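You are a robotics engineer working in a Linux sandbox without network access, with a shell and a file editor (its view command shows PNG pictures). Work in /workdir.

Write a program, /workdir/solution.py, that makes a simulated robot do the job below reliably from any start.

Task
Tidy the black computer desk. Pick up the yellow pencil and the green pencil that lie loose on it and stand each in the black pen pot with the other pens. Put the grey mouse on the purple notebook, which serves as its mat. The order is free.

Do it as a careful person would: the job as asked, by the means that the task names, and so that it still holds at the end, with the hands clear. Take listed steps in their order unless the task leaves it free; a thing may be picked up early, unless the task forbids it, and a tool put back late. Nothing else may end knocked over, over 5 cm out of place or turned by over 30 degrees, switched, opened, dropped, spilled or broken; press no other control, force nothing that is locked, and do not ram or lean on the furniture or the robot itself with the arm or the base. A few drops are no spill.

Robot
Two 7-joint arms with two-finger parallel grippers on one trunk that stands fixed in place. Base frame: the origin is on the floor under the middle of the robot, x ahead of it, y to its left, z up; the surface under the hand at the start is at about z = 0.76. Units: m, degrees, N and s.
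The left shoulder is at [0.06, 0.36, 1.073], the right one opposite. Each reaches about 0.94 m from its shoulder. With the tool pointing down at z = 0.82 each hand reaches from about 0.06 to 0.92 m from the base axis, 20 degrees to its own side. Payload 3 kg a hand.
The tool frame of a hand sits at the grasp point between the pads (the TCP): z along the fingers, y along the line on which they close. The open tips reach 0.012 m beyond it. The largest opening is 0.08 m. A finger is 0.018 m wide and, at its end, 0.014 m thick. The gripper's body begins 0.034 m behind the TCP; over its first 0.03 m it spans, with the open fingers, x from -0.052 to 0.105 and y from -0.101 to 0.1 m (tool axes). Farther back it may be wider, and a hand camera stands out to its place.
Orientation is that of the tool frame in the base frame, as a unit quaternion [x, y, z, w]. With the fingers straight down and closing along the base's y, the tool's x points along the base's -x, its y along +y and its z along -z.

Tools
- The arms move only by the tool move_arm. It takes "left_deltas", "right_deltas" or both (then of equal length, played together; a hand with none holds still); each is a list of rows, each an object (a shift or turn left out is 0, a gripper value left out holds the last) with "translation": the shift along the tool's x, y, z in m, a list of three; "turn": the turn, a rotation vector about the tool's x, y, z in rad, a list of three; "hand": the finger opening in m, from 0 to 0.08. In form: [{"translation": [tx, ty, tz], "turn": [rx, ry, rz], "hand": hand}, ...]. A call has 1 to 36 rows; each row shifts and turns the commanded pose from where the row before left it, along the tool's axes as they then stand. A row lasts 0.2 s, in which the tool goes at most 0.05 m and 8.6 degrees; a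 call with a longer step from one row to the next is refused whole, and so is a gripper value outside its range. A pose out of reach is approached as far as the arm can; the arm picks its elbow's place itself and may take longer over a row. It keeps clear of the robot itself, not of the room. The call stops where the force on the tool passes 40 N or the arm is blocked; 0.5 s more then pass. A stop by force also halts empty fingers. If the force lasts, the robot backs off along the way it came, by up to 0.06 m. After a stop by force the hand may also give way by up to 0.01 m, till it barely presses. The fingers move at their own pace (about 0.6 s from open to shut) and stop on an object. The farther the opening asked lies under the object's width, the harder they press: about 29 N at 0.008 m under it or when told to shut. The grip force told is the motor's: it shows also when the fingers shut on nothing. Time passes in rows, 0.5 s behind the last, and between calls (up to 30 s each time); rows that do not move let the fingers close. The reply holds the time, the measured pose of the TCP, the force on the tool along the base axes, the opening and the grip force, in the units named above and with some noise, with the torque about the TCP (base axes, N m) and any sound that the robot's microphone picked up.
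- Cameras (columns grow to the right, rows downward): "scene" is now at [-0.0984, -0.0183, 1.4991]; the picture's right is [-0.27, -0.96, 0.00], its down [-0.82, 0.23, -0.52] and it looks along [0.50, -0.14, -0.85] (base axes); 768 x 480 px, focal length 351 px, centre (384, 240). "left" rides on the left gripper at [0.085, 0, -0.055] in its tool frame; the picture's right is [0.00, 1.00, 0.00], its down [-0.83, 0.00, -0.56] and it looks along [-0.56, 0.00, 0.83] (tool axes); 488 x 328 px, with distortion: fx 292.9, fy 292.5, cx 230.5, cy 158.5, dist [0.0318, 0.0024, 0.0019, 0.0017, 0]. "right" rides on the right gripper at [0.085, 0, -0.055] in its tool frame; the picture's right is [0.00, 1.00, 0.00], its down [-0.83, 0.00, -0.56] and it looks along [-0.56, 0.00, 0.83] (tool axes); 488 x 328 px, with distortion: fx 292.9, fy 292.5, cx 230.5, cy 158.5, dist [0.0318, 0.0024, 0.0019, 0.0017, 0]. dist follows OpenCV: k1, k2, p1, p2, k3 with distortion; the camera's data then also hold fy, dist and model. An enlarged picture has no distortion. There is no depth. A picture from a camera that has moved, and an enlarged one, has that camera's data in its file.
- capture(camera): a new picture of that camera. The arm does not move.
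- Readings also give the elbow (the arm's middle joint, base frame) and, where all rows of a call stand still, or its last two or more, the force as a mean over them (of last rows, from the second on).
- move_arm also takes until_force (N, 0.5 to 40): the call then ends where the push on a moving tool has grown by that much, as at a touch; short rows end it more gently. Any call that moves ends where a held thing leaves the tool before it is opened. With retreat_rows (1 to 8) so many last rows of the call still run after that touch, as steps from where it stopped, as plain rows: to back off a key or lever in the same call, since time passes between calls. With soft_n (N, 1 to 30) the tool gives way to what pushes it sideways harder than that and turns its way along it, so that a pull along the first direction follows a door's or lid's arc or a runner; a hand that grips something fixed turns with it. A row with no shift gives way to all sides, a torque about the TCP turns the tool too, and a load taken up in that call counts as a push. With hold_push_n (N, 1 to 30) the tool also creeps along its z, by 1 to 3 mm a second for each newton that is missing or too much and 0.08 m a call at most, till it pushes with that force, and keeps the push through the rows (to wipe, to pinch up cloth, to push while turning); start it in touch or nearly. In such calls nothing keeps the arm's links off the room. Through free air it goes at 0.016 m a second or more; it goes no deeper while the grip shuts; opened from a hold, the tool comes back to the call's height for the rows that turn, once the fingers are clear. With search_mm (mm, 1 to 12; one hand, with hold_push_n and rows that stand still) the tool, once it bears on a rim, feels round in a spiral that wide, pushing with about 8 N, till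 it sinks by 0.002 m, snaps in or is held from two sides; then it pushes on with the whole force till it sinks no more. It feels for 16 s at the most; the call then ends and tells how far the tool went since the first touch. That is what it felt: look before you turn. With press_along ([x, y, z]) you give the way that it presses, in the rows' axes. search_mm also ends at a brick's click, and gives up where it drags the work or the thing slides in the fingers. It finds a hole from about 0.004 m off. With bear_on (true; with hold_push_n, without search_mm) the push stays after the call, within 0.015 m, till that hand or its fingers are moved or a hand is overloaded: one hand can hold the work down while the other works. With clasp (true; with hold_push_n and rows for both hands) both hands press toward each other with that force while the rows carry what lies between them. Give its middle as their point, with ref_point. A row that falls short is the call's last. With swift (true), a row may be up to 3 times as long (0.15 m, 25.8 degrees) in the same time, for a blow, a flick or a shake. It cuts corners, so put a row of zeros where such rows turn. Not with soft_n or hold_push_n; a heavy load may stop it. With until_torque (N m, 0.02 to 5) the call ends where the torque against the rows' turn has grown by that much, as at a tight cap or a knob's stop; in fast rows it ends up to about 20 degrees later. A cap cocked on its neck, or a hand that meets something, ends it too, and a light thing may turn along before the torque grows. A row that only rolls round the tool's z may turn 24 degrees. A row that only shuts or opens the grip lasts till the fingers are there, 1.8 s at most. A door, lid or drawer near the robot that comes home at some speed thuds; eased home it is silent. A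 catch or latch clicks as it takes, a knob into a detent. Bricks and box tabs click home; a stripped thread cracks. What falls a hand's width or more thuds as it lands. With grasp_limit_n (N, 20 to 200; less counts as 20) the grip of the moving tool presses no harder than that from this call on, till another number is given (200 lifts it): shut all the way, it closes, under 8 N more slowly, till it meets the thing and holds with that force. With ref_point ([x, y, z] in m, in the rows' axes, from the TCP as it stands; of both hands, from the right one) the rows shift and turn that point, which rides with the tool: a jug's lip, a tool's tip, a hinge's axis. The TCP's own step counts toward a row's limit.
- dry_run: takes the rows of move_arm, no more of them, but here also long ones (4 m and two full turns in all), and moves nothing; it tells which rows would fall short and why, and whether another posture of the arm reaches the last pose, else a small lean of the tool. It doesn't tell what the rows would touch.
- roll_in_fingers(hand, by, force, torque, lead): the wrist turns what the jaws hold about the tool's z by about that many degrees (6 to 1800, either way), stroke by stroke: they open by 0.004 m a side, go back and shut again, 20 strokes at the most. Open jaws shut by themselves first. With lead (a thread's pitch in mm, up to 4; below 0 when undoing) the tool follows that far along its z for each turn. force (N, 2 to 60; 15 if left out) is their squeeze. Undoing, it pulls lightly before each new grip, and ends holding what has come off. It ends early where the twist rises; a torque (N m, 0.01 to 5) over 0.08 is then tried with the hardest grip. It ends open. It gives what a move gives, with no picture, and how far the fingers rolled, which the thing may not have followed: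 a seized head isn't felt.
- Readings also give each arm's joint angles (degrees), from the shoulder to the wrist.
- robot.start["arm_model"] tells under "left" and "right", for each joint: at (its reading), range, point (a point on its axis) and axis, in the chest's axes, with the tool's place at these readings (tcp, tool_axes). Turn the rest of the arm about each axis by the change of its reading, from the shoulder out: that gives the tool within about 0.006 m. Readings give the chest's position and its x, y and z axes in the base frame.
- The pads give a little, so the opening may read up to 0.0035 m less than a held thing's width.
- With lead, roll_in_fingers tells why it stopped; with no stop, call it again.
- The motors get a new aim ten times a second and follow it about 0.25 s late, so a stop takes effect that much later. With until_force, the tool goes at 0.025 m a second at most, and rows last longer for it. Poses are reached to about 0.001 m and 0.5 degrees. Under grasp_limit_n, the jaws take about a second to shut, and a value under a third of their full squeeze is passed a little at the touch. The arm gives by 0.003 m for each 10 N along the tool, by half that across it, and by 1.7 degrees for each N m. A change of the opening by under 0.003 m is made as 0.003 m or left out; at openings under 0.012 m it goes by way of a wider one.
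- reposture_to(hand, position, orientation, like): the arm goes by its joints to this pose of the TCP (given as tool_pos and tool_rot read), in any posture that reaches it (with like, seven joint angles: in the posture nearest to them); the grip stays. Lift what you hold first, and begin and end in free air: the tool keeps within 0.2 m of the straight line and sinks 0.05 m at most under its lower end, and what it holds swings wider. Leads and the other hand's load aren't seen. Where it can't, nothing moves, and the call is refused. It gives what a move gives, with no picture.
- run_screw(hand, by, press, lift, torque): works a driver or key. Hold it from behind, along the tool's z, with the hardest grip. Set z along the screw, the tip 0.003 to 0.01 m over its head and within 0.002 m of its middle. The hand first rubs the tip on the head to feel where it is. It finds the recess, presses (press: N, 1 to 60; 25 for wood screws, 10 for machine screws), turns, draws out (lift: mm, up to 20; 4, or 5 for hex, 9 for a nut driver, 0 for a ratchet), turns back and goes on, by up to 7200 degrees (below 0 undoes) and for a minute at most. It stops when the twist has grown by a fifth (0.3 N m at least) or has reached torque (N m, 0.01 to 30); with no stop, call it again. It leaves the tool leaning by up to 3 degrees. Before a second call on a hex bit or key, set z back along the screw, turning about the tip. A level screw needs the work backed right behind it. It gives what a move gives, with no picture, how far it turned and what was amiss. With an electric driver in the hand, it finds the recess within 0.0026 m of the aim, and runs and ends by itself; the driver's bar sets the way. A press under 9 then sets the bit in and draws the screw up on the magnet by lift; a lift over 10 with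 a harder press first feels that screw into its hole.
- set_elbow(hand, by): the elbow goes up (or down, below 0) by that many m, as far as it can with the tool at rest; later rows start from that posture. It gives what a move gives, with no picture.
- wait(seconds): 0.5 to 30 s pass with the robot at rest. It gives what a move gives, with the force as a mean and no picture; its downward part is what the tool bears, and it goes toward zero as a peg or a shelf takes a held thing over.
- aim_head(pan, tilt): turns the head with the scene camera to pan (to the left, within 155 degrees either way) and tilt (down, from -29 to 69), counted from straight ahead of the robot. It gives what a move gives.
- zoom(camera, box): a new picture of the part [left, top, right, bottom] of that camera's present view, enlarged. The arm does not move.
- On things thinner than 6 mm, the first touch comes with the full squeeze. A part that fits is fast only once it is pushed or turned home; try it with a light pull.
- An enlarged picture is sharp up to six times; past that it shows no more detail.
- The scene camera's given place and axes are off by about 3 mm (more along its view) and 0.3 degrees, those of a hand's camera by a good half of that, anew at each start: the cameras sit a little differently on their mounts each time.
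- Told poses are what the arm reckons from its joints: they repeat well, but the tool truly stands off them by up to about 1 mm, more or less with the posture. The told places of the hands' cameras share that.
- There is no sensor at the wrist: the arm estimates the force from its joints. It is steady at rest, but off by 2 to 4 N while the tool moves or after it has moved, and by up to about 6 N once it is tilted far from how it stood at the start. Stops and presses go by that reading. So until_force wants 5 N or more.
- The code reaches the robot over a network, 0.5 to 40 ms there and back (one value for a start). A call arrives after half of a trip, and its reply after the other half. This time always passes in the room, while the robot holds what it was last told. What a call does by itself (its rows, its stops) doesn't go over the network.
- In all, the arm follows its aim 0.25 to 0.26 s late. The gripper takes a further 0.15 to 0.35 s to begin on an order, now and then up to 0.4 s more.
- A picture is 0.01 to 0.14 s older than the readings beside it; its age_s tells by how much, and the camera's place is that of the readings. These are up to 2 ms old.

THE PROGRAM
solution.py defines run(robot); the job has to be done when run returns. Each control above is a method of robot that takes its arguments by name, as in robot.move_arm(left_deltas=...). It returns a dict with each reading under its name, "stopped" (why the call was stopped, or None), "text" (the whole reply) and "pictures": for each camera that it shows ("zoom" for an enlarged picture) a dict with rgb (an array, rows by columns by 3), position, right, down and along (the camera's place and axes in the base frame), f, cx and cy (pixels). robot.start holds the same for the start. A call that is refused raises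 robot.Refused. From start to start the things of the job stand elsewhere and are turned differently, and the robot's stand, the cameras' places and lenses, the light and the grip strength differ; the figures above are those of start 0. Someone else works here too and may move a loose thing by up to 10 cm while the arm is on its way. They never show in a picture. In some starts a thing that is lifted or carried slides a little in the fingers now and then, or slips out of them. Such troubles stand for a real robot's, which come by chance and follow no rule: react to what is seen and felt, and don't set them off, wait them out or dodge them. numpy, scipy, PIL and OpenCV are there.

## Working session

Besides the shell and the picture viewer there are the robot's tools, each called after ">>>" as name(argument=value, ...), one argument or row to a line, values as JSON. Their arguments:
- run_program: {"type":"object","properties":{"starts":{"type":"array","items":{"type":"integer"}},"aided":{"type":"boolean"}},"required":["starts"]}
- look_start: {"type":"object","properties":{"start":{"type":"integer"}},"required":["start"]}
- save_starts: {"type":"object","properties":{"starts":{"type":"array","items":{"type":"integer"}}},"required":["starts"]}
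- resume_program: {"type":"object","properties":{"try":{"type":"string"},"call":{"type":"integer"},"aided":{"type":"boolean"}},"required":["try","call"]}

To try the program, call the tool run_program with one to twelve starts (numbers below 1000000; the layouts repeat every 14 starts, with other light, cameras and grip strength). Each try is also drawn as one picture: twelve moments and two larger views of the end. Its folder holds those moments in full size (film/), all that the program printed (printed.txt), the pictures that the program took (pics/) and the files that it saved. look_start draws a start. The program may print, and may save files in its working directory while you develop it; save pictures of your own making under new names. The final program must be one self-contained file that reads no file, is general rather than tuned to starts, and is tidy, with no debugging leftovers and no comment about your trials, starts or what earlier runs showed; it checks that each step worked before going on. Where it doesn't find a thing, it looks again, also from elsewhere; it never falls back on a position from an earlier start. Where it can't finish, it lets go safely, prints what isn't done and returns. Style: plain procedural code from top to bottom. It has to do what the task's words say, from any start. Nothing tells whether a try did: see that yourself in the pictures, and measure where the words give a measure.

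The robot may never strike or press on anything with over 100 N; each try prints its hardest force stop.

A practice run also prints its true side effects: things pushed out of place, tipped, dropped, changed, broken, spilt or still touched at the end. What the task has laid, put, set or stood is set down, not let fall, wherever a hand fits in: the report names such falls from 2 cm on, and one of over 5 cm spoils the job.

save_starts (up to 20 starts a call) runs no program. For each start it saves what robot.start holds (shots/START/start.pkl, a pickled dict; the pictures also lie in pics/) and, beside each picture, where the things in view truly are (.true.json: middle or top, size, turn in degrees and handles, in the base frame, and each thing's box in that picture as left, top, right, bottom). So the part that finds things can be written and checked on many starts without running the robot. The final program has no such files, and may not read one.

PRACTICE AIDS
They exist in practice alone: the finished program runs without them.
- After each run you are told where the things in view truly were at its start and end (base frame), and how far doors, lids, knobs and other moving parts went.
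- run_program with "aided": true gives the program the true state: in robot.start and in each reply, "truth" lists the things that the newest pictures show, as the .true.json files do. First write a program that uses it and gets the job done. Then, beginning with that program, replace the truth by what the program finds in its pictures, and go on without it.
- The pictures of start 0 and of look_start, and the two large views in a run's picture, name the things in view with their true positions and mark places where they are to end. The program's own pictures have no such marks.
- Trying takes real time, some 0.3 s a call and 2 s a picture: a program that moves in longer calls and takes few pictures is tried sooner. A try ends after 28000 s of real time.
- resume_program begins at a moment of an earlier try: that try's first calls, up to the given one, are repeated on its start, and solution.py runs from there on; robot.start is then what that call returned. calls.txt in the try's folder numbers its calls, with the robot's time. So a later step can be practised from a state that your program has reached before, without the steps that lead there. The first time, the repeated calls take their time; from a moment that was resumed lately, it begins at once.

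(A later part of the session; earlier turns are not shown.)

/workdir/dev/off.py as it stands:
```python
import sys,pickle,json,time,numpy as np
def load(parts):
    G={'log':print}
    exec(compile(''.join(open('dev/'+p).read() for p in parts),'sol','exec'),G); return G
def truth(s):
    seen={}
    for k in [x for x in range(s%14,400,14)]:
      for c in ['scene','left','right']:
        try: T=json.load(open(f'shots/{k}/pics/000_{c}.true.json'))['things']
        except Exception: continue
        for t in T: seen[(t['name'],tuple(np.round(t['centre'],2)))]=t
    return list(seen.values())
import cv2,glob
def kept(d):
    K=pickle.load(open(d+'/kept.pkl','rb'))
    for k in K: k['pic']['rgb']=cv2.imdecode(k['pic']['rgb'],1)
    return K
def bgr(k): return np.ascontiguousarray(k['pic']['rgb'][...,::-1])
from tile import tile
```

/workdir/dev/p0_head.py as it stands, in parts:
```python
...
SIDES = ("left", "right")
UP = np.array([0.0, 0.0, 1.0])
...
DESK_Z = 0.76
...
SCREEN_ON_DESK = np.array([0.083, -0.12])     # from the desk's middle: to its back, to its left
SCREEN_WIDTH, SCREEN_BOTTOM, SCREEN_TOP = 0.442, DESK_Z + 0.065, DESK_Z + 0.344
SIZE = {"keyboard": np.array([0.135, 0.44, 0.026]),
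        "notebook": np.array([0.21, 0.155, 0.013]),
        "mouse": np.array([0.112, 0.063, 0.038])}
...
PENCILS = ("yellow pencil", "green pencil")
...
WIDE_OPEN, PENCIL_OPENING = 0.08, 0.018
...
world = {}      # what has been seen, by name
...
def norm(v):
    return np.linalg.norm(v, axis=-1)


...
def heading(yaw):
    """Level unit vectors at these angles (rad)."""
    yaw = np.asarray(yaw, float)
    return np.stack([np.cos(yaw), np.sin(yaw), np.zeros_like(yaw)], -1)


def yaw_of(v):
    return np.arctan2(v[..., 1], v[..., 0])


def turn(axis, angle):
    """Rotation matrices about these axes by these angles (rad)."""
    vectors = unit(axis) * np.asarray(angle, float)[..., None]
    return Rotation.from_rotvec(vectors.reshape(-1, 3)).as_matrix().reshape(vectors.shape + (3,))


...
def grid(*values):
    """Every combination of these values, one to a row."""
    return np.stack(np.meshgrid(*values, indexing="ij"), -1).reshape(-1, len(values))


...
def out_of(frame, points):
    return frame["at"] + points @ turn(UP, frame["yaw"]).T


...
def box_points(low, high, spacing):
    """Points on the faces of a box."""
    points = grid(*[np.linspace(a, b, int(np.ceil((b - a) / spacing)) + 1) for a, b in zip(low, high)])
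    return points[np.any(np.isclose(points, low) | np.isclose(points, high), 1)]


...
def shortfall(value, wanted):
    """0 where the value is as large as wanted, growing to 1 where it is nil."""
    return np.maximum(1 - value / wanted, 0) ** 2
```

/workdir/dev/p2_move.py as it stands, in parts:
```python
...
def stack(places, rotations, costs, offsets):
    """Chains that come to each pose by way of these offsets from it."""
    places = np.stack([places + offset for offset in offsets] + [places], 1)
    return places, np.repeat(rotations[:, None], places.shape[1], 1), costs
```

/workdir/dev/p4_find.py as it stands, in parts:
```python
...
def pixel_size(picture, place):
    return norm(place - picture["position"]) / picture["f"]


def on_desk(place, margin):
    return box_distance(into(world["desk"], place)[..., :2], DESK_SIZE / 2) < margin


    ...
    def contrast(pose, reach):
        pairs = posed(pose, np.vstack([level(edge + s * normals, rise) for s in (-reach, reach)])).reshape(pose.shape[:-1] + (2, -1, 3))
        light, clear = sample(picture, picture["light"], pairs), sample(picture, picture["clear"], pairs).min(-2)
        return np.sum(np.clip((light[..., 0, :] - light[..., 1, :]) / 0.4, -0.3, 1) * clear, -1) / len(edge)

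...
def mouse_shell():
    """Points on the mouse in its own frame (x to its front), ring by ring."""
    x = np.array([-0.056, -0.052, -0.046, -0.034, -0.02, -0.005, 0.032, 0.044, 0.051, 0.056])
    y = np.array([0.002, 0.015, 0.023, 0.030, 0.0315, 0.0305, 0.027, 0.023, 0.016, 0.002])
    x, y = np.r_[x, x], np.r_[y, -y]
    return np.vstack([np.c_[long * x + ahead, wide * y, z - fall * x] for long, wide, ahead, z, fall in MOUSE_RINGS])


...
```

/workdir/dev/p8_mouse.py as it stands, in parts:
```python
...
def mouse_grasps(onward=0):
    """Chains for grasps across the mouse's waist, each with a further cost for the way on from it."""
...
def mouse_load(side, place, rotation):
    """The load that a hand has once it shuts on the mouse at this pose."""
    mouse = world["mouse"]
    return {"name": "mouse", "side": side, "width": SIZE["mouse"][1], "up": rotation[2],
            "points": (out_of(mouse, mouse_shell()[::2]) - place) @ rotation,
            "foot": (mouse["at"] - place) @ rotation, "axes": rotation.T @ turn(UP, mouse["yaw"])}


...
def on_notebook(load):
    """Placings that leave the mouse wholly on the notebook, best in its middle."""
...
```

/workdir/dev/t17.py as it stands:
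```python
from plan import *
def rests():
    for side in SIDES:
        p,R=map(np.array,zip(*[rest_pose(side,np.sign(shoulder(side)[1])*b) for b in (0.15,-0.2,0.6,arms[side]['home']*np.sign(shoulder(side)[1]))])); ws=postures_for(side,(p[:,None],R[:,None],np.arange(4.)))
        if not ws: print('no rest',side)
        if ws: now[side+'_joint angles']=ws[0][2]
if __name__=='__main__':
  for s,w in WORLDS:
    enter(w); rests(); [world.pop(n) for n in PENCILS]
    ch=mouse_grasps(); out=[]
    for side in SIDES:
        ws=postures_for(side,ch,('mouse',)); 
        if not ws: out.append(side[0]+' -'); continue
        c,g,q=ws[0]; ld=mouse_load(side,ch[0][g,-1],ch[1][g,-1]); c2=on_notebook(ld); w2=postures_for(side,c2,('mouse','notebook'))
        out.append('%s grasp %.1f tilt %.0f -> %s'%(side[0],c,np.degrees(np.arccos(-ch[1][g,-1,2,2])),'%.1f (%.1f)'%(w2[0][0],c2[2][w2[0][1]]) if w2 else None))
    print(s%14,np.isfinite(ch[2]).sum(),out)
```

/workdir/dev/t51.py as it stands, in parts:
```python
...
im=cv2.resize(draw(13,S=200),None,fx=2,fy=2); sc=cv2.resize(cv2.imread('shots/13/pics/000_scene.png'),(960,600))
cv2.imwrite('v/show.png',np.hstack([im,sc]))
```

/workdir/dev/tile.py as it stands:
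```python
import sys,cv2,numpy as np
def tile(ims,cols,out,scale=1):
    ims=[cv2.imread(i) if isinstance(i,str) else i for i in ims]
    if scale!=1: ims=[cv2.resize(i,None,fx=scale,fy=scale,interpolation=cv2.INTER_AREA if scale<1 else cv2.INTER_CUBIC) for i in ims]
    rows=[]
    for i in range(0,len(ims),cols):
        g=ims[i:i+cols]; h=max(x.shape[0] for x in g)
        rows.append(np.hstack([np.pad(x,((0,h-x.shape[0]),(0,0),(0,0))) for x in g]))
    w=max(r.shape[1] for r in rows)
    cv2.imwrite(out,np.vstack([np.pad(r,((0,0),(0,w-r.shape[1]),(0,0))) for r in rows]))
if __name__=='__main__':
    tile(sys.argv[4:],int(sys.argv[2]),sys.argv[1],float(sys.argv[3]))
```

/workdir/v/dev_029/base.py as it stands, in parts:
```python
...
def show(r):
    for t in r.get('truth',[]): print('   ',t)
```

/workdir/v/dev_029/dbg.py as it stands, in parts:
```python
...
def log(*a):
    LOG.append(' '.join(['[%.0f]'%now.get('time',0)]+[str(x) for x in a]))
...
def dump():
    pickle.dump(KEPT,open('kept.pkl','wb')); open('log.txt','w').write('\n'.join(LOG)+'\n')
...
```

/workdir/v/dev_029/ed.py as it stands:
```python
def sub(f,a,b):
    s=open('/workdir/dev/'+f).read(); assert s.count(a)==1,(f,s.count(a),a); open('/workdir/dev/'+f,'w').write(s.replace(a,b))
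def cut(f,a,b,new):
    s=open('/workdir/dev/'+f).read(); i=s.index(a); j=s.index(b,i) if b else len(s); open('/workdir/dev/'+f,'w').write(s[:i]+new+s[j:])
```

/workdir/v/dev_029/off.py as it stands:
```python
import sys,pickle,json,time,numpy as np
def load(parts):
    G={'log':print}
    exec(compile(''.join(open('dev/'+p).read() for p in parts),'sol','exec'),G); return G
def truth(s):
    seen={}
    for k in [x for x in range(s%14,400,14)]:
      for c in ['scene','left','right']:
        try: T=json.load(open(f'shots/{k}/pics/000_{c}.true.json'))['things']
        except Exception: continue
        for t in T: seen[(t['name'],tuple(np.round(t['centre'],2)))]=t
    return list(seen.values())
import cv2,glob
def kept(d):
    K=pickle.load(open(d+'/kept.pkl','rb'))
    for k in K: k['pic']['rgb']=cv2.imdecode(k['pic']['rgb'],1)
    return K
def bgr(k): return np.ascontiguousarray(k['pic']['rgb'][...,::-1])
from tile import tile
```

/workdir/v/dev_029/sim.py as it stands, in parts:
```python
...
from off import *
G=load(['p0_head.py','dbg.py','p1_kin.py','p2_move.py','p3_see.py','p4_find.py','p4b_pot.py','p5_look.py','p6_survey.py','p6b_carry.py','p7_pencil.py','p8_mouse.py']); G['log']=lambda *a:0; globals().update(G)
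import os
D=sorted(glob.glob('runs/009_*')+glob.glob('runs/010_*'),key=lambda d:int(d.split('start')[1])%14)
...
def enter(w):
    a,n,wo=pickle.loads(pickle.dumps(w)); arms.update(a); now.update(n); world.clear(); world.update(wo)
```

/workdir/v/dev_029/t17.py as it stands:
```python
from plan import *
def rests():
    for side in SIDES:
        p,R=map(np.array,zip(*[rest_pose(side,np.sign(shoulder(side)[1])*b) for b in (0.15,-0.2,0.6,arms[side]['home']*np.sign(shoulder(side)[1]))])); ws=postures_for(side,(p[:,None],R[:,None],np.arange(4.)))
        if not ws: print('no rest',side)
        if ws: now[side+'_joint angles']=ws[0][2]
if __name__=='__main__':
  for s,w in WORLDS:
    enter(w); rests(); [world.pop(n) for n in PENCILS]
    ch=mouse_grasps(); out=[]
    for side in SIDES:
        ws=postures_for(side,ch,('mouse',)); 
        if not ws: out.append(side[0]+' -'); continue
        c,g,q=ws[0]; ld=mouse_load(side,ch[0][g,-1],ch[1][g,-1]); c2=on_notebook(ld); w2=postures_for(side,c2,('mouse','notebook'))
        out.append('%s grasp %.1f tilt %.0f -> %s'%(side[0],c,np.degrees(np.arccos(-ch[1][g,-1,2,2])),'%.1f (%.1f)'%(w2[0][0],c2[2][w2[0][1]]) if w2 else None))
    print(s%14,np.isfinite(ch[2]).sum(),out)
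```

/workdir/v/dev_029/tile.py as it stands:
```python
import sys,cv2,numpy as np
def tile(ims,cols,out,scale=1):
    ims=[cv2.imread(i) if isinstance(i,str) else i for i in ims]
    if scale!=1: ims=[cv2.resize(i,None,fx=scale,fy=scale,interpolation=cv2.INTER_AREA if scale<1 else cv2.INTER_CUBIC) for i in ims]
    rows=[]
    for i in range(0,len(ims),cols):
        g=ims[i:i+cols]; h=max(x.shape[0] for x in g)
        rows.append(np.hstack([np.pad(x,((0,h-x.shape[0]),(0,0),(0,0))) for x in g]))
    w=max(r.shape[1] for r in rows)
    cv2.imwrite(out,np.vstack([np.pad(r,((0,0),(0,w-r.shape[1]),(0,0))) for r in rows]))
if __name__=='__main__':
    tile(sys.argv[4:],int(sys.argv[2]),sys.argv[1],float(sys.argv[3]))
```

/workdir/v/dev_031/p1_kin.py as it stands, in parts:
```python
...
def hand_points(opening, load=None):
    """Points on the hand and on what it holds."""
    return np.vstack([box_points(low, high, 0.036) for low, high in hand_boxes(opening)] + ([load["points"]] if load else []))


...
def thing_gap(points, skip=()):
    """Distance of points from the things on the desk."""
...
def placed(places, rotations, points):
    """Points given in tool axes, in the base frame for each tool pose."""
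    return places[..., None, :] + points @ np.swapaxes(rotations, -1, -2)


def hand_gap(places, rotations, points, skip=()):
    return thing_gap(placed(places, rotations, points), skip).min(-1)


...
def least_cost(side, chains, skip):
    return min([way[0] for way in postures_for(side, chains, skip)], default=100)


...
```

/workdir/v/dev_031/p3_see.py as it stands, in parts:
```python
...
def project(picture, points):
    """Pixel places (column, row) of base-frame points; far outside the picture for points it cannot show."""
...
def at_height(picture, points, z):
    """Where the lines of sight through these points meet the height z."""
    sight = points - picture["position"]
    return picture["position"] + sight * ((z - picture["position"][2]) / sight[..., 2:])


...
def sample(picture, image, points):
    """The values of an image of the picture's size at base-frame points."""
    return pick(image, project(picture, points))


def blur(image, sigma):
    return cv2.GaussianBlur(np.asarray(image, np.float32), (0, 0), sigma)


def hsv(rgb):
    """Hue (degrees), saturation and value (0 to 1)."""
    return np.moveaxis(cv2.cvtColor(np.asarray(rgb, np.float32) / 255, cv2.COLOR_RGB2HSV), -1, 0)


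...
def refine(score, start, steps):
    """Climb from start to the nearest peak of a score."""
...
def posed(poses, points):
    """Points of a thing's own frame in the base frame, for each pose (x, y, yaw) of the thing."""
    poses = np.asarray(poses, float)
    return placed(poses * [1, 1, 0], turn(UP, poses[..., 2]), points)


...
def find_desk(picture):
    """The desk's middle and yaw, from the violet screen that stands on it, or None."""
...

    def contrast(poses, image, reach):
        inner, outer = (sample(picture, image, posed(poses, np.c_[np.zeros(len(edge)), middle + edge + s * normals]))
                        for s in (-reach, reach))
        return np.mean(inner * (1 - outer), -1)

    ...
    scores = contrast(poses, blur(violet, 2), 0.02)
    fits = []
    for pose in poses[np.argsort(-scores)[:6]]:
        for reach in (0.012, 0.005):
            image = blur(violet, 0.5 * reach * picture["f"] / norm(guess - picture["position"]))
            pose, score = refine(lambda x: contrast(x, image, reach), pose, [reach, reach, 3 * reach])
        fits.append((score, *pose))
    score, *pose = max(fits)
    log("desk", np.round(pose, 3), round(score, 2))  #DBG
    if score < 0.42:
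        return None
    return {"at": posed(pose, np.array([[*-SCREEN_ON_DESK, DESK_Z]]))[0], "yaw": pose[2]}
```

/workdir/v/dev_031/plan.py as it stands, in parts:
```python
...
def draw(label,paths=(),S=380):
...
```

View /workdir/runs/034_start104/film.png

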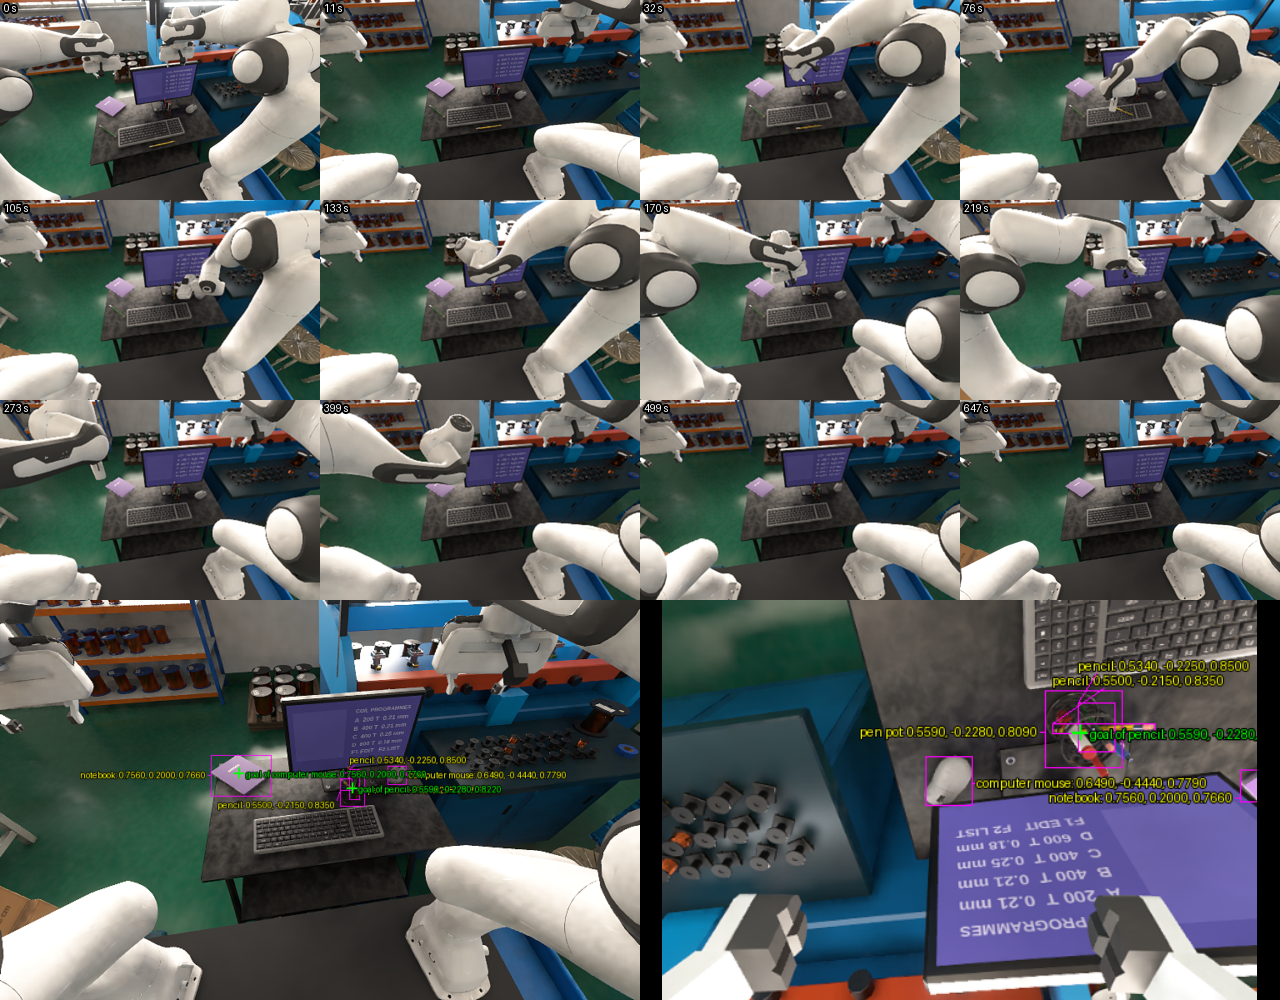

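```bash
cd /workdir; cat > dev/t52.py <<'E'
from t17 import *
R=np.random.default_rng(1)
def moved(name,shell):
    th=world[name]
    while True:
        d=R.uniform(0.04,0.10)*heading(R.uniform(0,7)); t={'at':th['at']+d,'yaw':th['yaw']+R.uniform(-.5,.5)}
        P=out_of(t,shell)
        if on_desk(P,0).all() and thing_gap(P*[1,1,0]+(DESK_Z+0.005)*UP,(name,)).min()>0.004: return t
if __name__=='__main__':
  BAD=[]
  for s,w in WORLDS:
    enter(w); rests(); [world.pop(n) for n in PENCILS]; m0=world['mouse']; out=[]
    for i in range(30):
        world['mouse']=m0; world['mouse']=moved('mouse',mouse_shell()); ch=mouse_grasps()
        c=min(least_cost(sd,ch,('mouse','other arm')) for sd in SIDES); out.append(c)
        if c>99: BAD.append((s,world['mouse']))
    print(s%14,(np.array(out)>99).sum(),((np.array(out)>8)&(np.array(out)<99)).sum(),flush=True)
  pickle.dump(BAD,open('v/badmouse.pkl','wb'))
E
cat > dev/t53.py <<'E'
from t52 import *
BAD=[]
for s,w in WORLDS:
    enter(w); rests(); [world.pop(n) for n in PENCILS]; n0=world['notebook']; out=[]; pl,ro,c=mouse_grasps()
    L=[mouse_load(None,p,r) for p,r in zip(pl[:,-1],ro[:,-1])]
    for i in range(20):
        world['notebook']=n0; world['notebook']=moved('notebook',box_points(-SIZE['notebook']/2,SIZE['notebook']/2,0.03)); best=100
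        for ld in L:
            ch=on_notebook(ld)
            if ch[2].min()<best: best=min([best]+[least_cost(sd,ch,('mouse','notebook','other arm')) for sd in SIDES])
            if best<6: break
        out.append(best)
        if best>99: BAD.append((s,world['notebook']))
    print('nb',s%14,(np.array(out)>99).sum(),((np.array(out)>8)&(np.array(out)<99)).sum(),flush=True)
pickle.dump(BAD,open('v/badnb.pkl','wb'))
E
(python3 dev/t52.py > v/a.txt 2>&1 & python3 dev/t53.py > v/b.txt 2>&1; wait); paste v/a.txt v/b.txt
```

```text
0 0 0	nb 0 0 0
1 1 1	nb 1 0 0
2 0 1	nb 2 0 0
3 0 0	nb 3 0 0
4 2 1	nb 4 0 0
5 1 0	nb 5 1 0
6 11 1	nb 6 0 0
7 9 2	nb 7 0 0
8 0 0	nb 8 0 0
9 3 0	nb 9 0 0
10 4 0	nb 10 0 0
11 13 1	nb 11 0 0
12 0 0	nb 12 0 0
```

```bash
cd /workdir; cat > dev/t54.py <<'E'
from off import *
# which things were ever found away from where they began (before being touched)
import re,collections
C=collections.Counter(); n=0
for d in sorted(glob.glob('runs/02[789]*')+glob.glob('runs/03*')):
    K=pickle.load(open(d+'/kept.pkl','rb')); n+=1; first={}; hit=set()
    for k in K:
        for t in k['truth'] or []:
            if t['name'] in('pen pot','notebook','keyboard'):
                c=np.array(t['centre']); first.setdefault(t['name'],c)
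                if np.linalg.norm(c-first[t['name']])>0.02: hit.add(t['name'])
    C.update(hit)
print(n,C)
E
python3 dev/t54.py
```

```text
63 Counter()
```

```bash
cd /workdir; cat > dev/t55.py <<'E'
from t52 import *
BAD=pickle.load(open('v/badmouse.pkl','rb')); W=dict(WORLDS); ims=[]
for s,m in BAD:
    enter(W[s]); [world.pop(n) for n in PENCILS]; world['mouse']=m
    im=draw(s%14,S=420)[50:200,230:400].copy(); cv2.putText(im,str(s%14),(3,14),0,0.5,(0,0,0),1); ims.append(im)
tile(ims,9,'v/show.png',1)
E
python3 dev/t55.py
```

```text
(no output)
```

View /workdir/v/show.png

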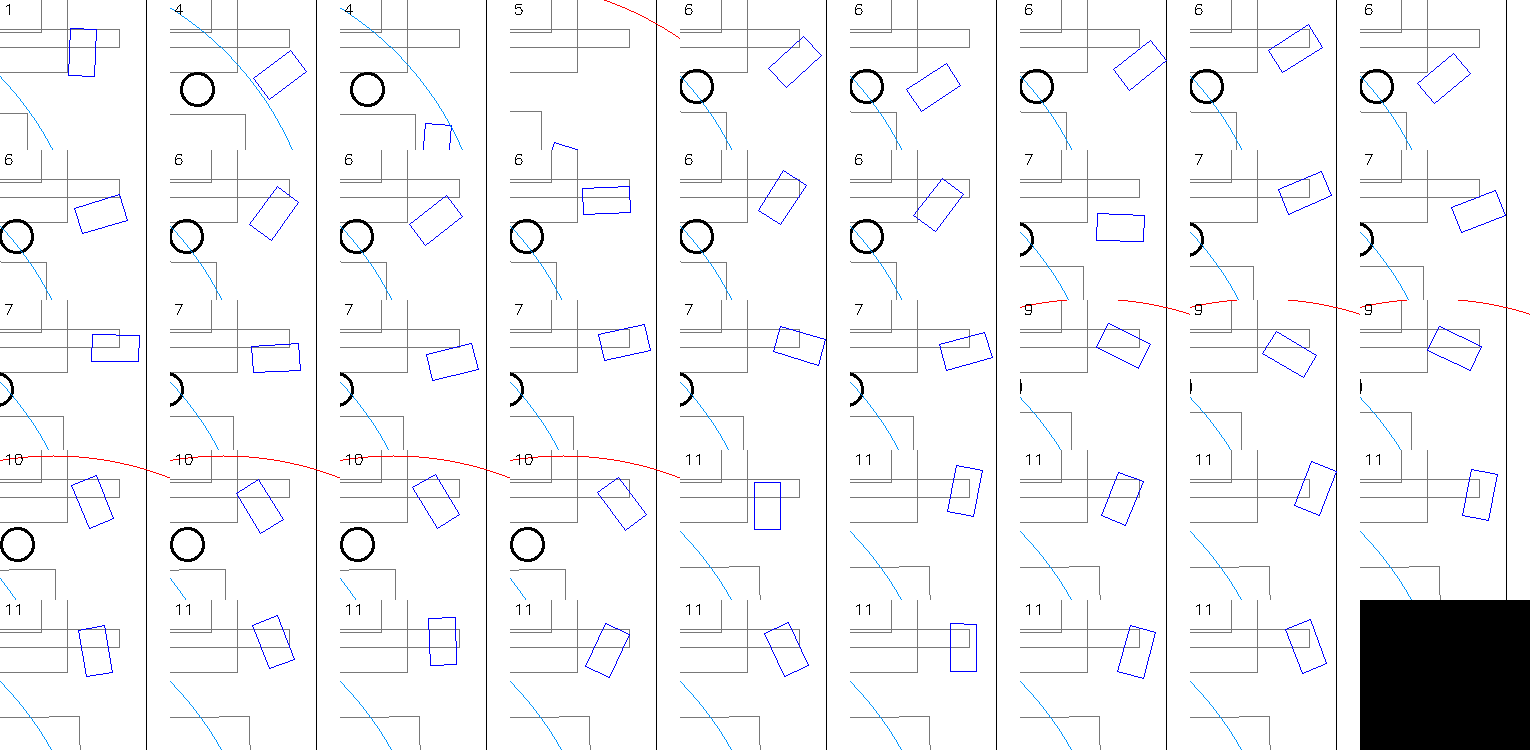

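```bash
cd /workdir; cat > dev/t56.py <<'E'
from t52 import *
BAD=pickle.load(open('v/badmouse.pkl','rb')); W=dict(WORLDS)
def pinches(alongs,tilts,skews,leans):
    mouse=world['mouse']
    flip,along,tilt,skew,lean=grid([0,np.pi],alongs,np.radians(tilts),np.radians(skews),np.radians(leans)).T
    rotations=turn(UP,mouse['yaw']+flip+skew)@turn([1,0,0],lean)@turn([0,1,0],tilt)@np.diag([-1.0,1.0,-1.0])
    places=out_of(mouse,np.c_[along,0*along,0.017+0.003*np.abs(tilt)+0.03*np.abs(lean)])
    points=hand_points(WIDE_OPEN); body=placed(places,rotations,points[points[:,2]<-0.03])
    gap=np.minimum(hand_gap(places,rotations,points,('mouse',)),body[...,2].min(1)-mouse['at'][2]-0.005)
    back=-rotations[...,2]
    gap=np.minimum(gap,hand_gap(places+0.06*back+0.05*UP,rotations,points,('mouse',)))
    costs=2*np.abs(tilt)+60*np.abs(along+0.012)+5*shortfall(gap,0.015)+5*np.abs(skew)+8*np.abs(lean)
    return stack(places,rotations,np.where(gap>0.002,costs,np.inf),[0.06*back+0.05*UP,0.06*back])
A=[-0.036,-0.024,-0.012,0.002,0.016,0.034]; T=[0,-15,15,-30,30,-45,45,55,65]
opts={'base':(A,T,[0],[0]),'skew':(A,T,[0,-15,15,-30,30],[0]),'lean':(A,T,[0,-15,15,-30,30],[0,-15,15,-25,25])}
res={k:[] for k in opts}
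for s,m in BAD:
    enter(W[s]); rests(); [world.pop(n) for n in PENCILS]; world['mouse']=m
    for k,o in opts.items():
        ch=pinches(*o); res[k].append(min(least_cost(sd,ch,('mouse','other arm')) for sd in SIDES))
for k,r in res.items(): print(k,(np.array(r)<99).sum(),len(r),' '.join('%d'%x if x<99 else '-' for x in r))
E
python3 dev/t56.py; grep -l 'mouse there 0.[0-3]' runs/02[789]*/log.txt runs/03*/log.txt | wc -l; ls -d runs/02[789]* runs/03* | wc -l
```

```text
base 15 44 - - - 6 - - - - - - - - - - - - - 6 - 7 6 - 6 - - 7 - 6 6 6 6 - - - - - 6 - - - 7 6 6 6
skew 32 44 11 5 - 5 5 7 5 - 11 11 4 11 - 9 - 5 - 6 8 7 6 - 6 10 - 7 - 6 6 6 6 9 - 8 - 9 6 - - 8 7 6 6 6
lean 39 44 7 5 7 4 5 2 5 - 5 10 4 5 - 9 10 5 10 6 8 7 6 10 7 8 9 7 - 6 6 6 6 6 10 8 10 8 6 - - 8 7 6 6 6
5
63
```

```bash
cd /workdir; cat > dev/t57.py <<'E'
from off import *
G=load(['p0_head.py']); R=[]
for d in sorted(glob.glob('runs/02[789]*')+glob.glob('runs/03*')):
    K=pickle.load(open(d+'/kept.pkl','rb')); T={}; s=int(d.split('start')[1])
    if s%14 in(5,13): continue
    for k in K:
        for t in k['truth'] or []: T.setdefault(t['name'],t)
    w=next(k['world'] for k in K if 'keyboard' in k['world'])
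    kb=np.array(T['keyboard']['centre']); sc=G['out_of'](w['desk'],np.r_[G['SCREEN_ON_DESK'],0])
    R.append([s%14,*(1000*(w['keyboard']['at']-kb)[:2]),*(1000*(sc-kb)[:2]),np.degrees(w['desk']['yaw']),np.degrees(w['keyboard']['yaw'])])
R=np.array(R); np.set_printoptions(suppress=True,precision=1,linewidth=150); pickle.dump(R,open('v/dk.pkl','wb'))
print(len(R),'kb err',R[:,1:3].mean(0),R[:,1:3].std(0),'screen-kb',R[:,3:5].mean(0),R[:,3:5].std(0),R[:,3:5].min(0),R[:,3:5].max(0),'corrected',(R[:,3:5]-R[:,1:3]).mean(0),(R[:,3:5]-R[:,1:3]).std(0),(R[:,3:5]-R[:,1:3]).min(0),(R[:,3:5]-R[:,1:3]).max(0))
print('yaw',R[:,5].mean(),R[:,5].std(),np.abs(R[:,5]).max(),R[:,6].std(), np.polyfit(R[:,1],R[:,3],1),np.polyfit(R[:,2],R[:,4],1))
E
python3 dev/t57.py
```

```text
59 kb err [ 3.1 -1.1] [5.8 3.8] screen-kb [ 235.4 -147.1] [ 6.9 49.4] [ 221.4 -275.9] [254.1 -78. ] corrected [ 232.3 -146. ] [ 2.7 48.9] [ 227.7 -268.2] [240.8 -82.3]
yaw -0.7137095296468724 1.0598272483722493 4.482228919903955 0.2874706963959722 [  1.1 232. ] [   2.3 -144.5]
```

```bash
cd /workdir; cat > dev/t58.py <<'E'
from sim import *
import os
if not os.path.exists('v/scr.pkl'):
  O=[]
  for d in sorted(glob.glob('runs/02[789]*')+glob.glob('runs/03*')):
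    K=pickle.load(open(d+'/kept.pkl','rb')); T={}; s=int(d.split('start')[1])
    if s%14 in(5,13): continue
    for k in K:
        for t in k['truth'] or []: T.setdefault(t['name'],t)
    i=next(i for i,k in enumerate(K) if 'keyboard' in k['world']); O.append((s,K[i-1]['pic'],K[i]['world'],np.array(T['keyboard']['centre'])))
  pickle.dump(O,open('v/scr.pkl','wb'))
O=pickle.load(open('v/scr.pkl','rb')); R=[]; ims=[]
for s,p,w,kb in O:
    p=dict(p,rgb=cv2.imdecode(p['rgb'],1)); D=find_desk(p); sc=out_of(D,np.r_[SCREEN_ON_DESK,0])
    R.append([s,1000*(sc[0]-w['keyboard']['at'][0]-0.233),np.degrees(D['yaw'])])
    if abs(np.degrees(D['yaw']))>1.8 or s==O[0][0]:
        c=posed(np.r_[sc[:2],D['yaw']],np.array([[0,y,z] for y,z in((-.221,SCREEN_BOTTOM),(.221,SCREEN_BOTTOM),(.221,SCREEN_TOP),(-.221,SCREEN_TOP))])); q=project(p,c); o=(q.min(0)-20).astype(int).clip(0)
        im=cv2.resize(p['rgb'][o[1]:o[1]+160,o[0]:o[0]+250,::-1],None,fx=2,fy=2,interpolation=cv2.INTER_NEAREST); cv2.polylines(im,[((q-o+.5)*2).astype(np.int32)],True,(0,255,0),1); cv2.putText(im,'%d %.1f'%(s,R[-1][2]),(3,16),0,.6,(0,255,255),2); ims.append(im)
R=np.array(R); print(R[:,1:].mean(0).round(2),R[:,1:].std(0).round(2),np.abs(R[:,1:]).max(0).round(2)); tile(ims[:9],3,'v/show.png',1)
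E
python3 dev/t58.py
```

```text
Traceback (most recent call last):
  File "/workdir/dev/t58.py", line 14, in <module>
    p=dict(p,rgb=cv2.imdecode(p['rgb'],1)); D=find_desk(p); sc=out_of(D,np.r_[SCREEN_ON_DESK,0])
                                                               ~~~~~~^^^^^^^^^^^^^^^^^^^^^^^^^^^
  File "sol", line 101, in out_of
TypeError: 'NoneType' object is not subscriptable
```

```bash
cd /workdir; sed -i "s/D=find_desk(p); sc=/D=find_desk(p)\n    if not D: print('none',s); continue\n    sc=/" dev/t58.py; python3 dev/t58.py
```

```text
none 84
[-0.89 -0.72] [2.5  1.07] [5.61 4.48]
```

View /workdir/v/show.png

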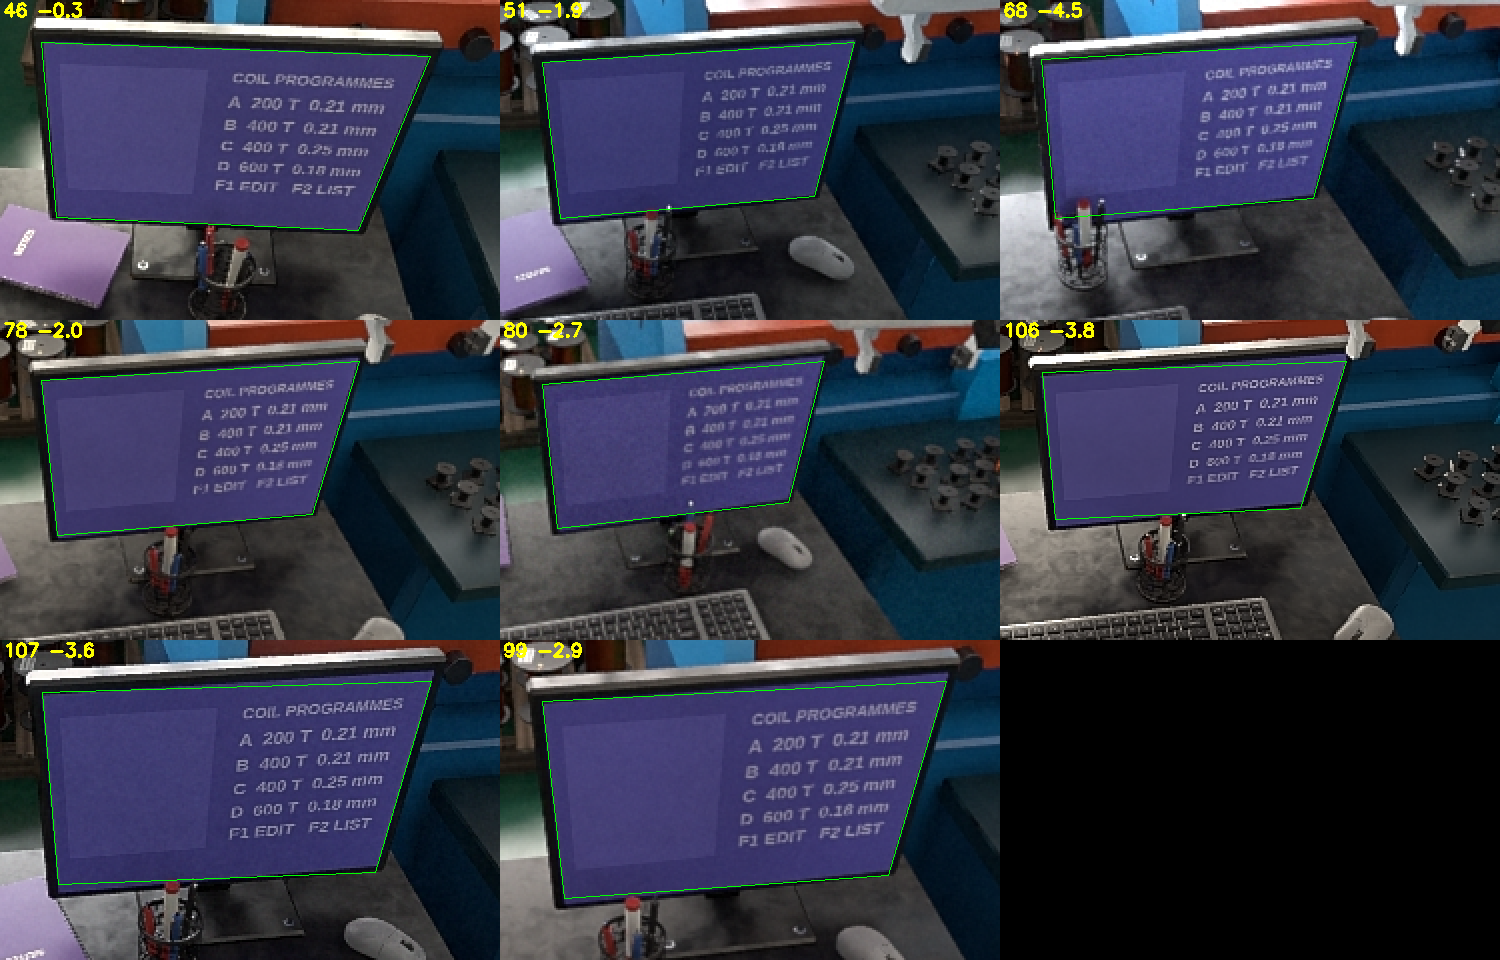

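```bash
cd /workdir/dev; python3 - <<'E'
from ed import *
cut('p4_find.py','    def contrast(poses, image, reach):\n        inner, outer','    log("desk"','''    def contrast(poses, image, reach, spread=0):
        inner, outer = (sample(picture, image, posed(poses, np.c_[np.zeros(len(edge)), middle + edge + s * normals]))
                        for s in (spread - reach, spread + reach))
        return np.mean(inner * (1 - outer), -1)

    guess = at_height(picture, picture["position"] + sight, middle[1])
    offsets = np.arange(-0.24, 0.25, 0.02)
    poses = np.r_[guess[:2], yaw_of(sight)] + grid(offsets, offsets, np.radians(np.arange(-75, 76, 5)))
    scores = contrast(poses, blur(violet, 2), 0.02)
    fits = []
    for pose in poses[np.argsort(-scores)[:6]]:
        fit = np.r_[pose, 0, 0]
        for reach in (0.012, 0.005):
            image = blur(violet, 0.5 * reach / pixel_size(picture, guess))
            fit, score = refine(lambda x: contrast(x[:3], image, reach, np.clip(x[3:], -0.008, 0.008)),
                                fit, reach * np.array([1, 1, 3, 0.5, 0.5]))
        fits.append((score, *fit[:3]))
    score, *pose = max(fits)
''')
E
cd ..; python3 dev/t58.py; cat > dev/t59.py <<'E'
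from sim import *
G['log']=lambda *a:print(*a,end=' ')
for s in (5,19,33,47,13,27,41,55,69):
    st=pickle.load(open(f'shots/{s}/start.pkl','rb')); print(s,end=' '); find_desk(st['pictures']['scene']); print()
for d in ('runs/023_start13','runs/031_start89','runs/034_start103','runs/033_start84'):
    K=kept(d); print(d)
    for k in K[:12]:
        if k['camera']=='scene' or 'desk' not in k['world']: find_desk(k['pic']); print(k['camera'],'desk' in k['world'],end=' | ')
    print(); print([l for l in open(d+'/log.txt') if ' desk ' in l])
E
python3 dev/t59.py
```

```text
none 84
[-0.89 -0.72] [2.5  1.07] [5.61 4.48]
5 desk [ 0.432 -0.846 -0.783] 0.35 
19 desk [ 0.45  -0.852 -0.798] 0.38 
33 desk [ 0.603 -0.866  0.299] 0.11 
47 desk [ 0.443 -0.858 -0.786] 0.29 
13 
27 
41 
55 
69 
runs/023_start13
scene False | scene False | scene False | scene False | scene False | desk [-0.143  1.041 -2.362] 0.58 left False | scene True | scene True | scene True | 
['[17] desk [-0.143  1.041 -2.362] 0.58\n']
runs/031_start89
desk [ 0.445 -0.86  -0.786] 0.83 scene False | desk [ 0.446 -0.86  -0.786] 0.83 scene True | desk [ 0.444 -0.861 -0.774] 0.27 scene True | desk [ 0.446 -0.862 -0.743] 0.18 scene True | 
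['[4] desk [ 0.445 -0.86  -0.786] 0.83\n', '[8] desk [ 0.446 -0.86  -0.786] 0.83\n']
runs/034_start103
desk [ 0.439 -0.859 -0.795] 0.68 scene False | desk [ 0.439 -0.858 -0.804] 0.59 scene True | desk [ 0.437 -0.858 -0.792] 0.15 scene True | desk [ 0.439 -0.859 -0.769] 0.18 scene True | 
['[3] desk [ 0.439 -0.859 -0.795] 0.68\n', '[7] desk [ 0.439 -0.858 -0.804] 0.59\n']
runs/033_start84
scene False | scene False | scene False | scene False | scene False | right False | desk [ 0.665 -0.239 -0.003] 0.48 right False | scene True | desk [ 0.656 -0.242  0.005] 0.38 scene True | desk [ 0.657 -0.245 -0.005] 0.14 scene True | 
['[30] desk [ 0.665 -0.239 -0.003] 0.48\n']Traceback (most recent call last):
  File "<stdin>", line 2, in <module>
  File "/workdir/dev/ed.py", line 4, in cut
    s=open('/workdir/dev/'+f).read(); i=s.index(a); j=s.index(b,i) if b else len(s); open('/workdir/dev/'+f,'w').write(s[:i]+new+s[j:])
                                        ~~~~~~~^^^
ValueError: substring not found
```

```bash
cd /workdir; cat > dev/t60.py <<'E'
from sim import *
O=pickle.load(open('v/scr.pkl','rb')); R=[]
for s,p,w,kb in O:
    p=dict(p,rgb=cv2.imdecode(p['rgb'],1))
    P=out_of(w['desk'],np.r_[SCREEN_ON_DESK,0]+grid([0],np.linspace(-.2,.2,20),np.linspace(0.1,0.32,12)))
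    rgb=blur(p['rgb'],1); c=np.median(sample(p,rgb,P),0); _,sa,va=hsv(rgb); grey=(sa<0.22)&(va>0.1)&(va<0.85); cast=np.median(rgb[grey]/rgb[grey].mean(1,keepdims=True),0)
    R.append([s,*hsv(c[None,None])[:,0,0],*hsv((c/cast)[None,None])[:,0,0],*cast])
    if s==84: cv2.imwrite('v/show.png',p['rgb'][...,::-1])
R=np.array(R); np.set_printoptions(suppress=True,precision=2,linewidth=150)
print(np.percentile(R[:,1:],[0,5,50,95,100],axis=0)); print(R[R[:,0]==84]); print(R[np.argsort(R[:,3])[:4]])
E
python3 dev/t60.py; head -30 runs/033_start84/log.txt | cut -c1-120
```

```text
[[234.42   0.43   0.14 241.18   0.46   0.15   0.89   0.98   0.9 ]
 [240.16   0.44   0.37 242.19   0.47   0.37   0.97   0.99   0.92]
 [244.82   0.47   0.43 243.03   0.49   0.44   1.03   1.     0.97]
 [251.6    0.5    0.5  243.46   0.49   0.51   1.09   1.02   1.02]
 [255.26   0.58   0.52 245.21   0.57   0.53   1.12   1.02   1.09]]
[[ 84.   252.68   0.53   0.14 245.21   0.57   0.15   1.1    0.99   0.9 ]]
[[ 84.   252.68   0.53   0.14 245.21   0.57   0.15   1.1    0.99   0.9 ]
 [100.   247.44   0.46   0.36 243.13   0.49   0.37   1.05   1.     0.95]
 [ 57.   242.84   0.46   0.36 242.37   0.49   0.37   1.02   1.01   0.97]
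 [ 43.   244.82   0.45   0.37 242.75   0.48   0.39   1.04   1.02   0.95]]
[3] pic 0 scene 
[4] pic 1 scene 
[6] pic 2 scene 
[8] pic 3 scene 
[11] pic 4 scene 
[11] path right [(np.float64(2.7), 0, 8)]
[20] pic 5 right 
[20] path right [(np.float64(3.3), 0, 5)]
[30] pic 6 right 
[30] desk [ 0.665 -0.239 -0.003] 0.48
[30] path left [(np.float64(0.3), 0, 1)]
[33] path right [(np.float64(0.4), 0, 2)]
[38] pic 7 scene 
[38] seen keyboard [ 0.424 -0.056  0.76 ] 0.84 
[38] notebook fit 0.64 None
[38] seen notebook [0.735 0.085 0.76 ] 0.64 err [-12  -6] yaw 179 tilt 0
[38] seen mouse [ 0.397 -0.497  0.76 ] 1.1 err [-9  1] yaw 0 tilt 0
[38] pic 8 scene 
[38] ring [ 0.5494 -0.3169  0.76  ] 0.98 0.52
[38] seen pot [ 0.548 -0.317  0.76 ] 0 err [-11   1] yaw -8 tilt 0
[38] seen yellow pencil None
[38] seen green pencil None
[38] pic 9 scene 
[38] seen yellow pencil [0.331 0.008 0.765] 0 err [-8  0  1] yaw 0 tilt 0
[38] seen green pencil [0.567 0.169 0.764] 0 err [-8 -2  0] yaw -0 tilt 0
[38] path right [(np.float64(1.4), 0, 1)]
[43] pic 10 right 
[43] seen keyboard [ 0.424 -0.056  0.76 ] 0.84 err [-6  0] yaw -0 tilt 0
[43] seen keyboard [ 0.431 -0.057  0.76 ] 1.0 err [ 1 -1] yaw 0 tilt 0
[43] === try yellow pencil
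```

View /workdir/v/show.png

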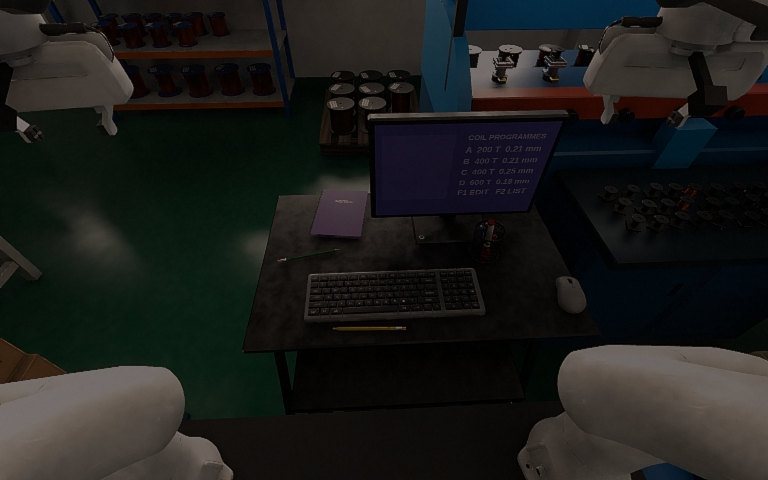

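```bash
cd /workdir; cat > dev/t61.py <<'E'
from off import *
np.set_printoptions(suppress=True,precision=2,linewidth=170)
R=[]
for s in sorted(int(d.split('/')[1]) for d in glob.glob('shots/*')):
    st=pickle.load(open(f'shots/{s}/start.pkl','rb')); R.append([s]+[x for c in('scene','left','right') for x in np.percentile(st['pictures'][c]['rgb'].max(2),[50,90,98])])
R=np.array(R); print(np.percentile(R[:,1:],[0,5,50,95,100],axis=0)); print(R[np.argsort(R[:,3])[:5]])
Q=[]
for d in sorted(glob.glob('runs/02[789]*')+glob.glob('runs/03*')):
    K=pickle.load(open(d+'/kept.pkl','rb')); s=int(d.split('start')[1]); r=[s]
    v=lambda k:np.percentile(cv2.imdecode(k['pic']['rgb'],1).max(2),[50,90,98])
    r+=list(v(K[0])); H=np.array([v(k) for k in K if k['camera']!='scene' and 'dist' in k['pic']][:14]); r+=list(np.median(H,0))+[H[:,2].min()]; Q.append(r)
Q=np.array(Q); print(np.percentile(Q[:,1:],[0,5,50,95,100],axis=0)); print(Q[np.argsort(Q[:,3])[:5]]); print(Q[np.argsort(Q[:,6])[:4]])
E
python3 dev/t61.py; ls runs/033_start84/pics | head -5
```

```text
[[ 57.   146.   179.    65.   132.   189.    75.   153.   192.  ]
 [ 63.   155.05 192.05  80.35 146.35 201.35  80.75 165.05 223.  ]
 [ 76.   180.   235.    93.5  169.   236.5   99.5  183.5  241.5 ]
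 [100.3  210.6  254.   104.95 216.   255.   141.3  221.1  255.  ]
 [105.   252.   255.   115.   229.   255.   177.   233.   255.  ]]
[[ 17.  57. 149. 179. 108. 225. 255. 105. 180. 241.]
 [ 11.  63. 146. 184.  95. 157. 214. 142. 170. 222.]
 [ 30.  65. 154. 191. 102. 165. 239. 123. 182. 253.]
 [ 26.  71. 164. 194.  98. 171. 227. 115. 198. 255.]
 [ 39.  71. 168. 196.  93. 154. 213.  98. 190. 250.]]
[[ 26.    81.   114.    60.   121.5  192.   129.  ]
 [ 54.2  162.   222.8   68.65 143.65 211.65 159.  ]
 [ 74.   183.   255.    80.   166.   241.5  186.  ]
 [ 91.9  213.8  255.    98.5  199.95 255.   226.5 ]
 [100.   253.   255.   104.   206.   255.   255.  ]]
[[ 84.   26.   81.  114.   80.5 174.5 241.  190. ]
 [103.   87.  146.  192.   72.5 147.5 242.  214. ]
 [ 47.   89.  165.  194.   74.  165.  240.5 193. ]
 [ 61.   81.  162.  222.   91.  168.  254.5 227. ]
 [ 72.   63.  162.  230.   91.  194.  255.  209. ]]
[[ 46.   73.  198.  255.   60.  130.  192.  168. ]
 [ 51.   92.  198.  255.   72.  158.  207.  156. ]
 [ 85.   60.  184.  255.   64.  121.5 208.  161. ]
 [ 48.   73.  177.  244.   74.5 163.5 211.5 172. ]]
000_left.json
000_left.png
000_right.json
000_right.png
000_scene.json
```

```bash
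cd /workdir; python3 - <<'E'
import sys; sys.path.insert(0,'dev')
from off import *
K=kept('runs/033_start84')
print([(i,int(np.percentile(k['pic']['rgb'].max(2),98))) for i,k in enumerate(K) if k['camera']=='scene'])
ims=[cv2.resize(cv2.imread('runs/033_start84/pics/000_%s.png'%c),(488,320)) for c in('scene','left','right')]
cv2.imwrite('v/show.png',np.hstack(ims))
E
```

```text
[(0, 114), (1, 115), (2, 109), (3, 111), (4, 105), (7, 112), (8, 92), (9, 108), (19, 109), (20, 114), (33, 66), (34, 113), (46, 98)]
```

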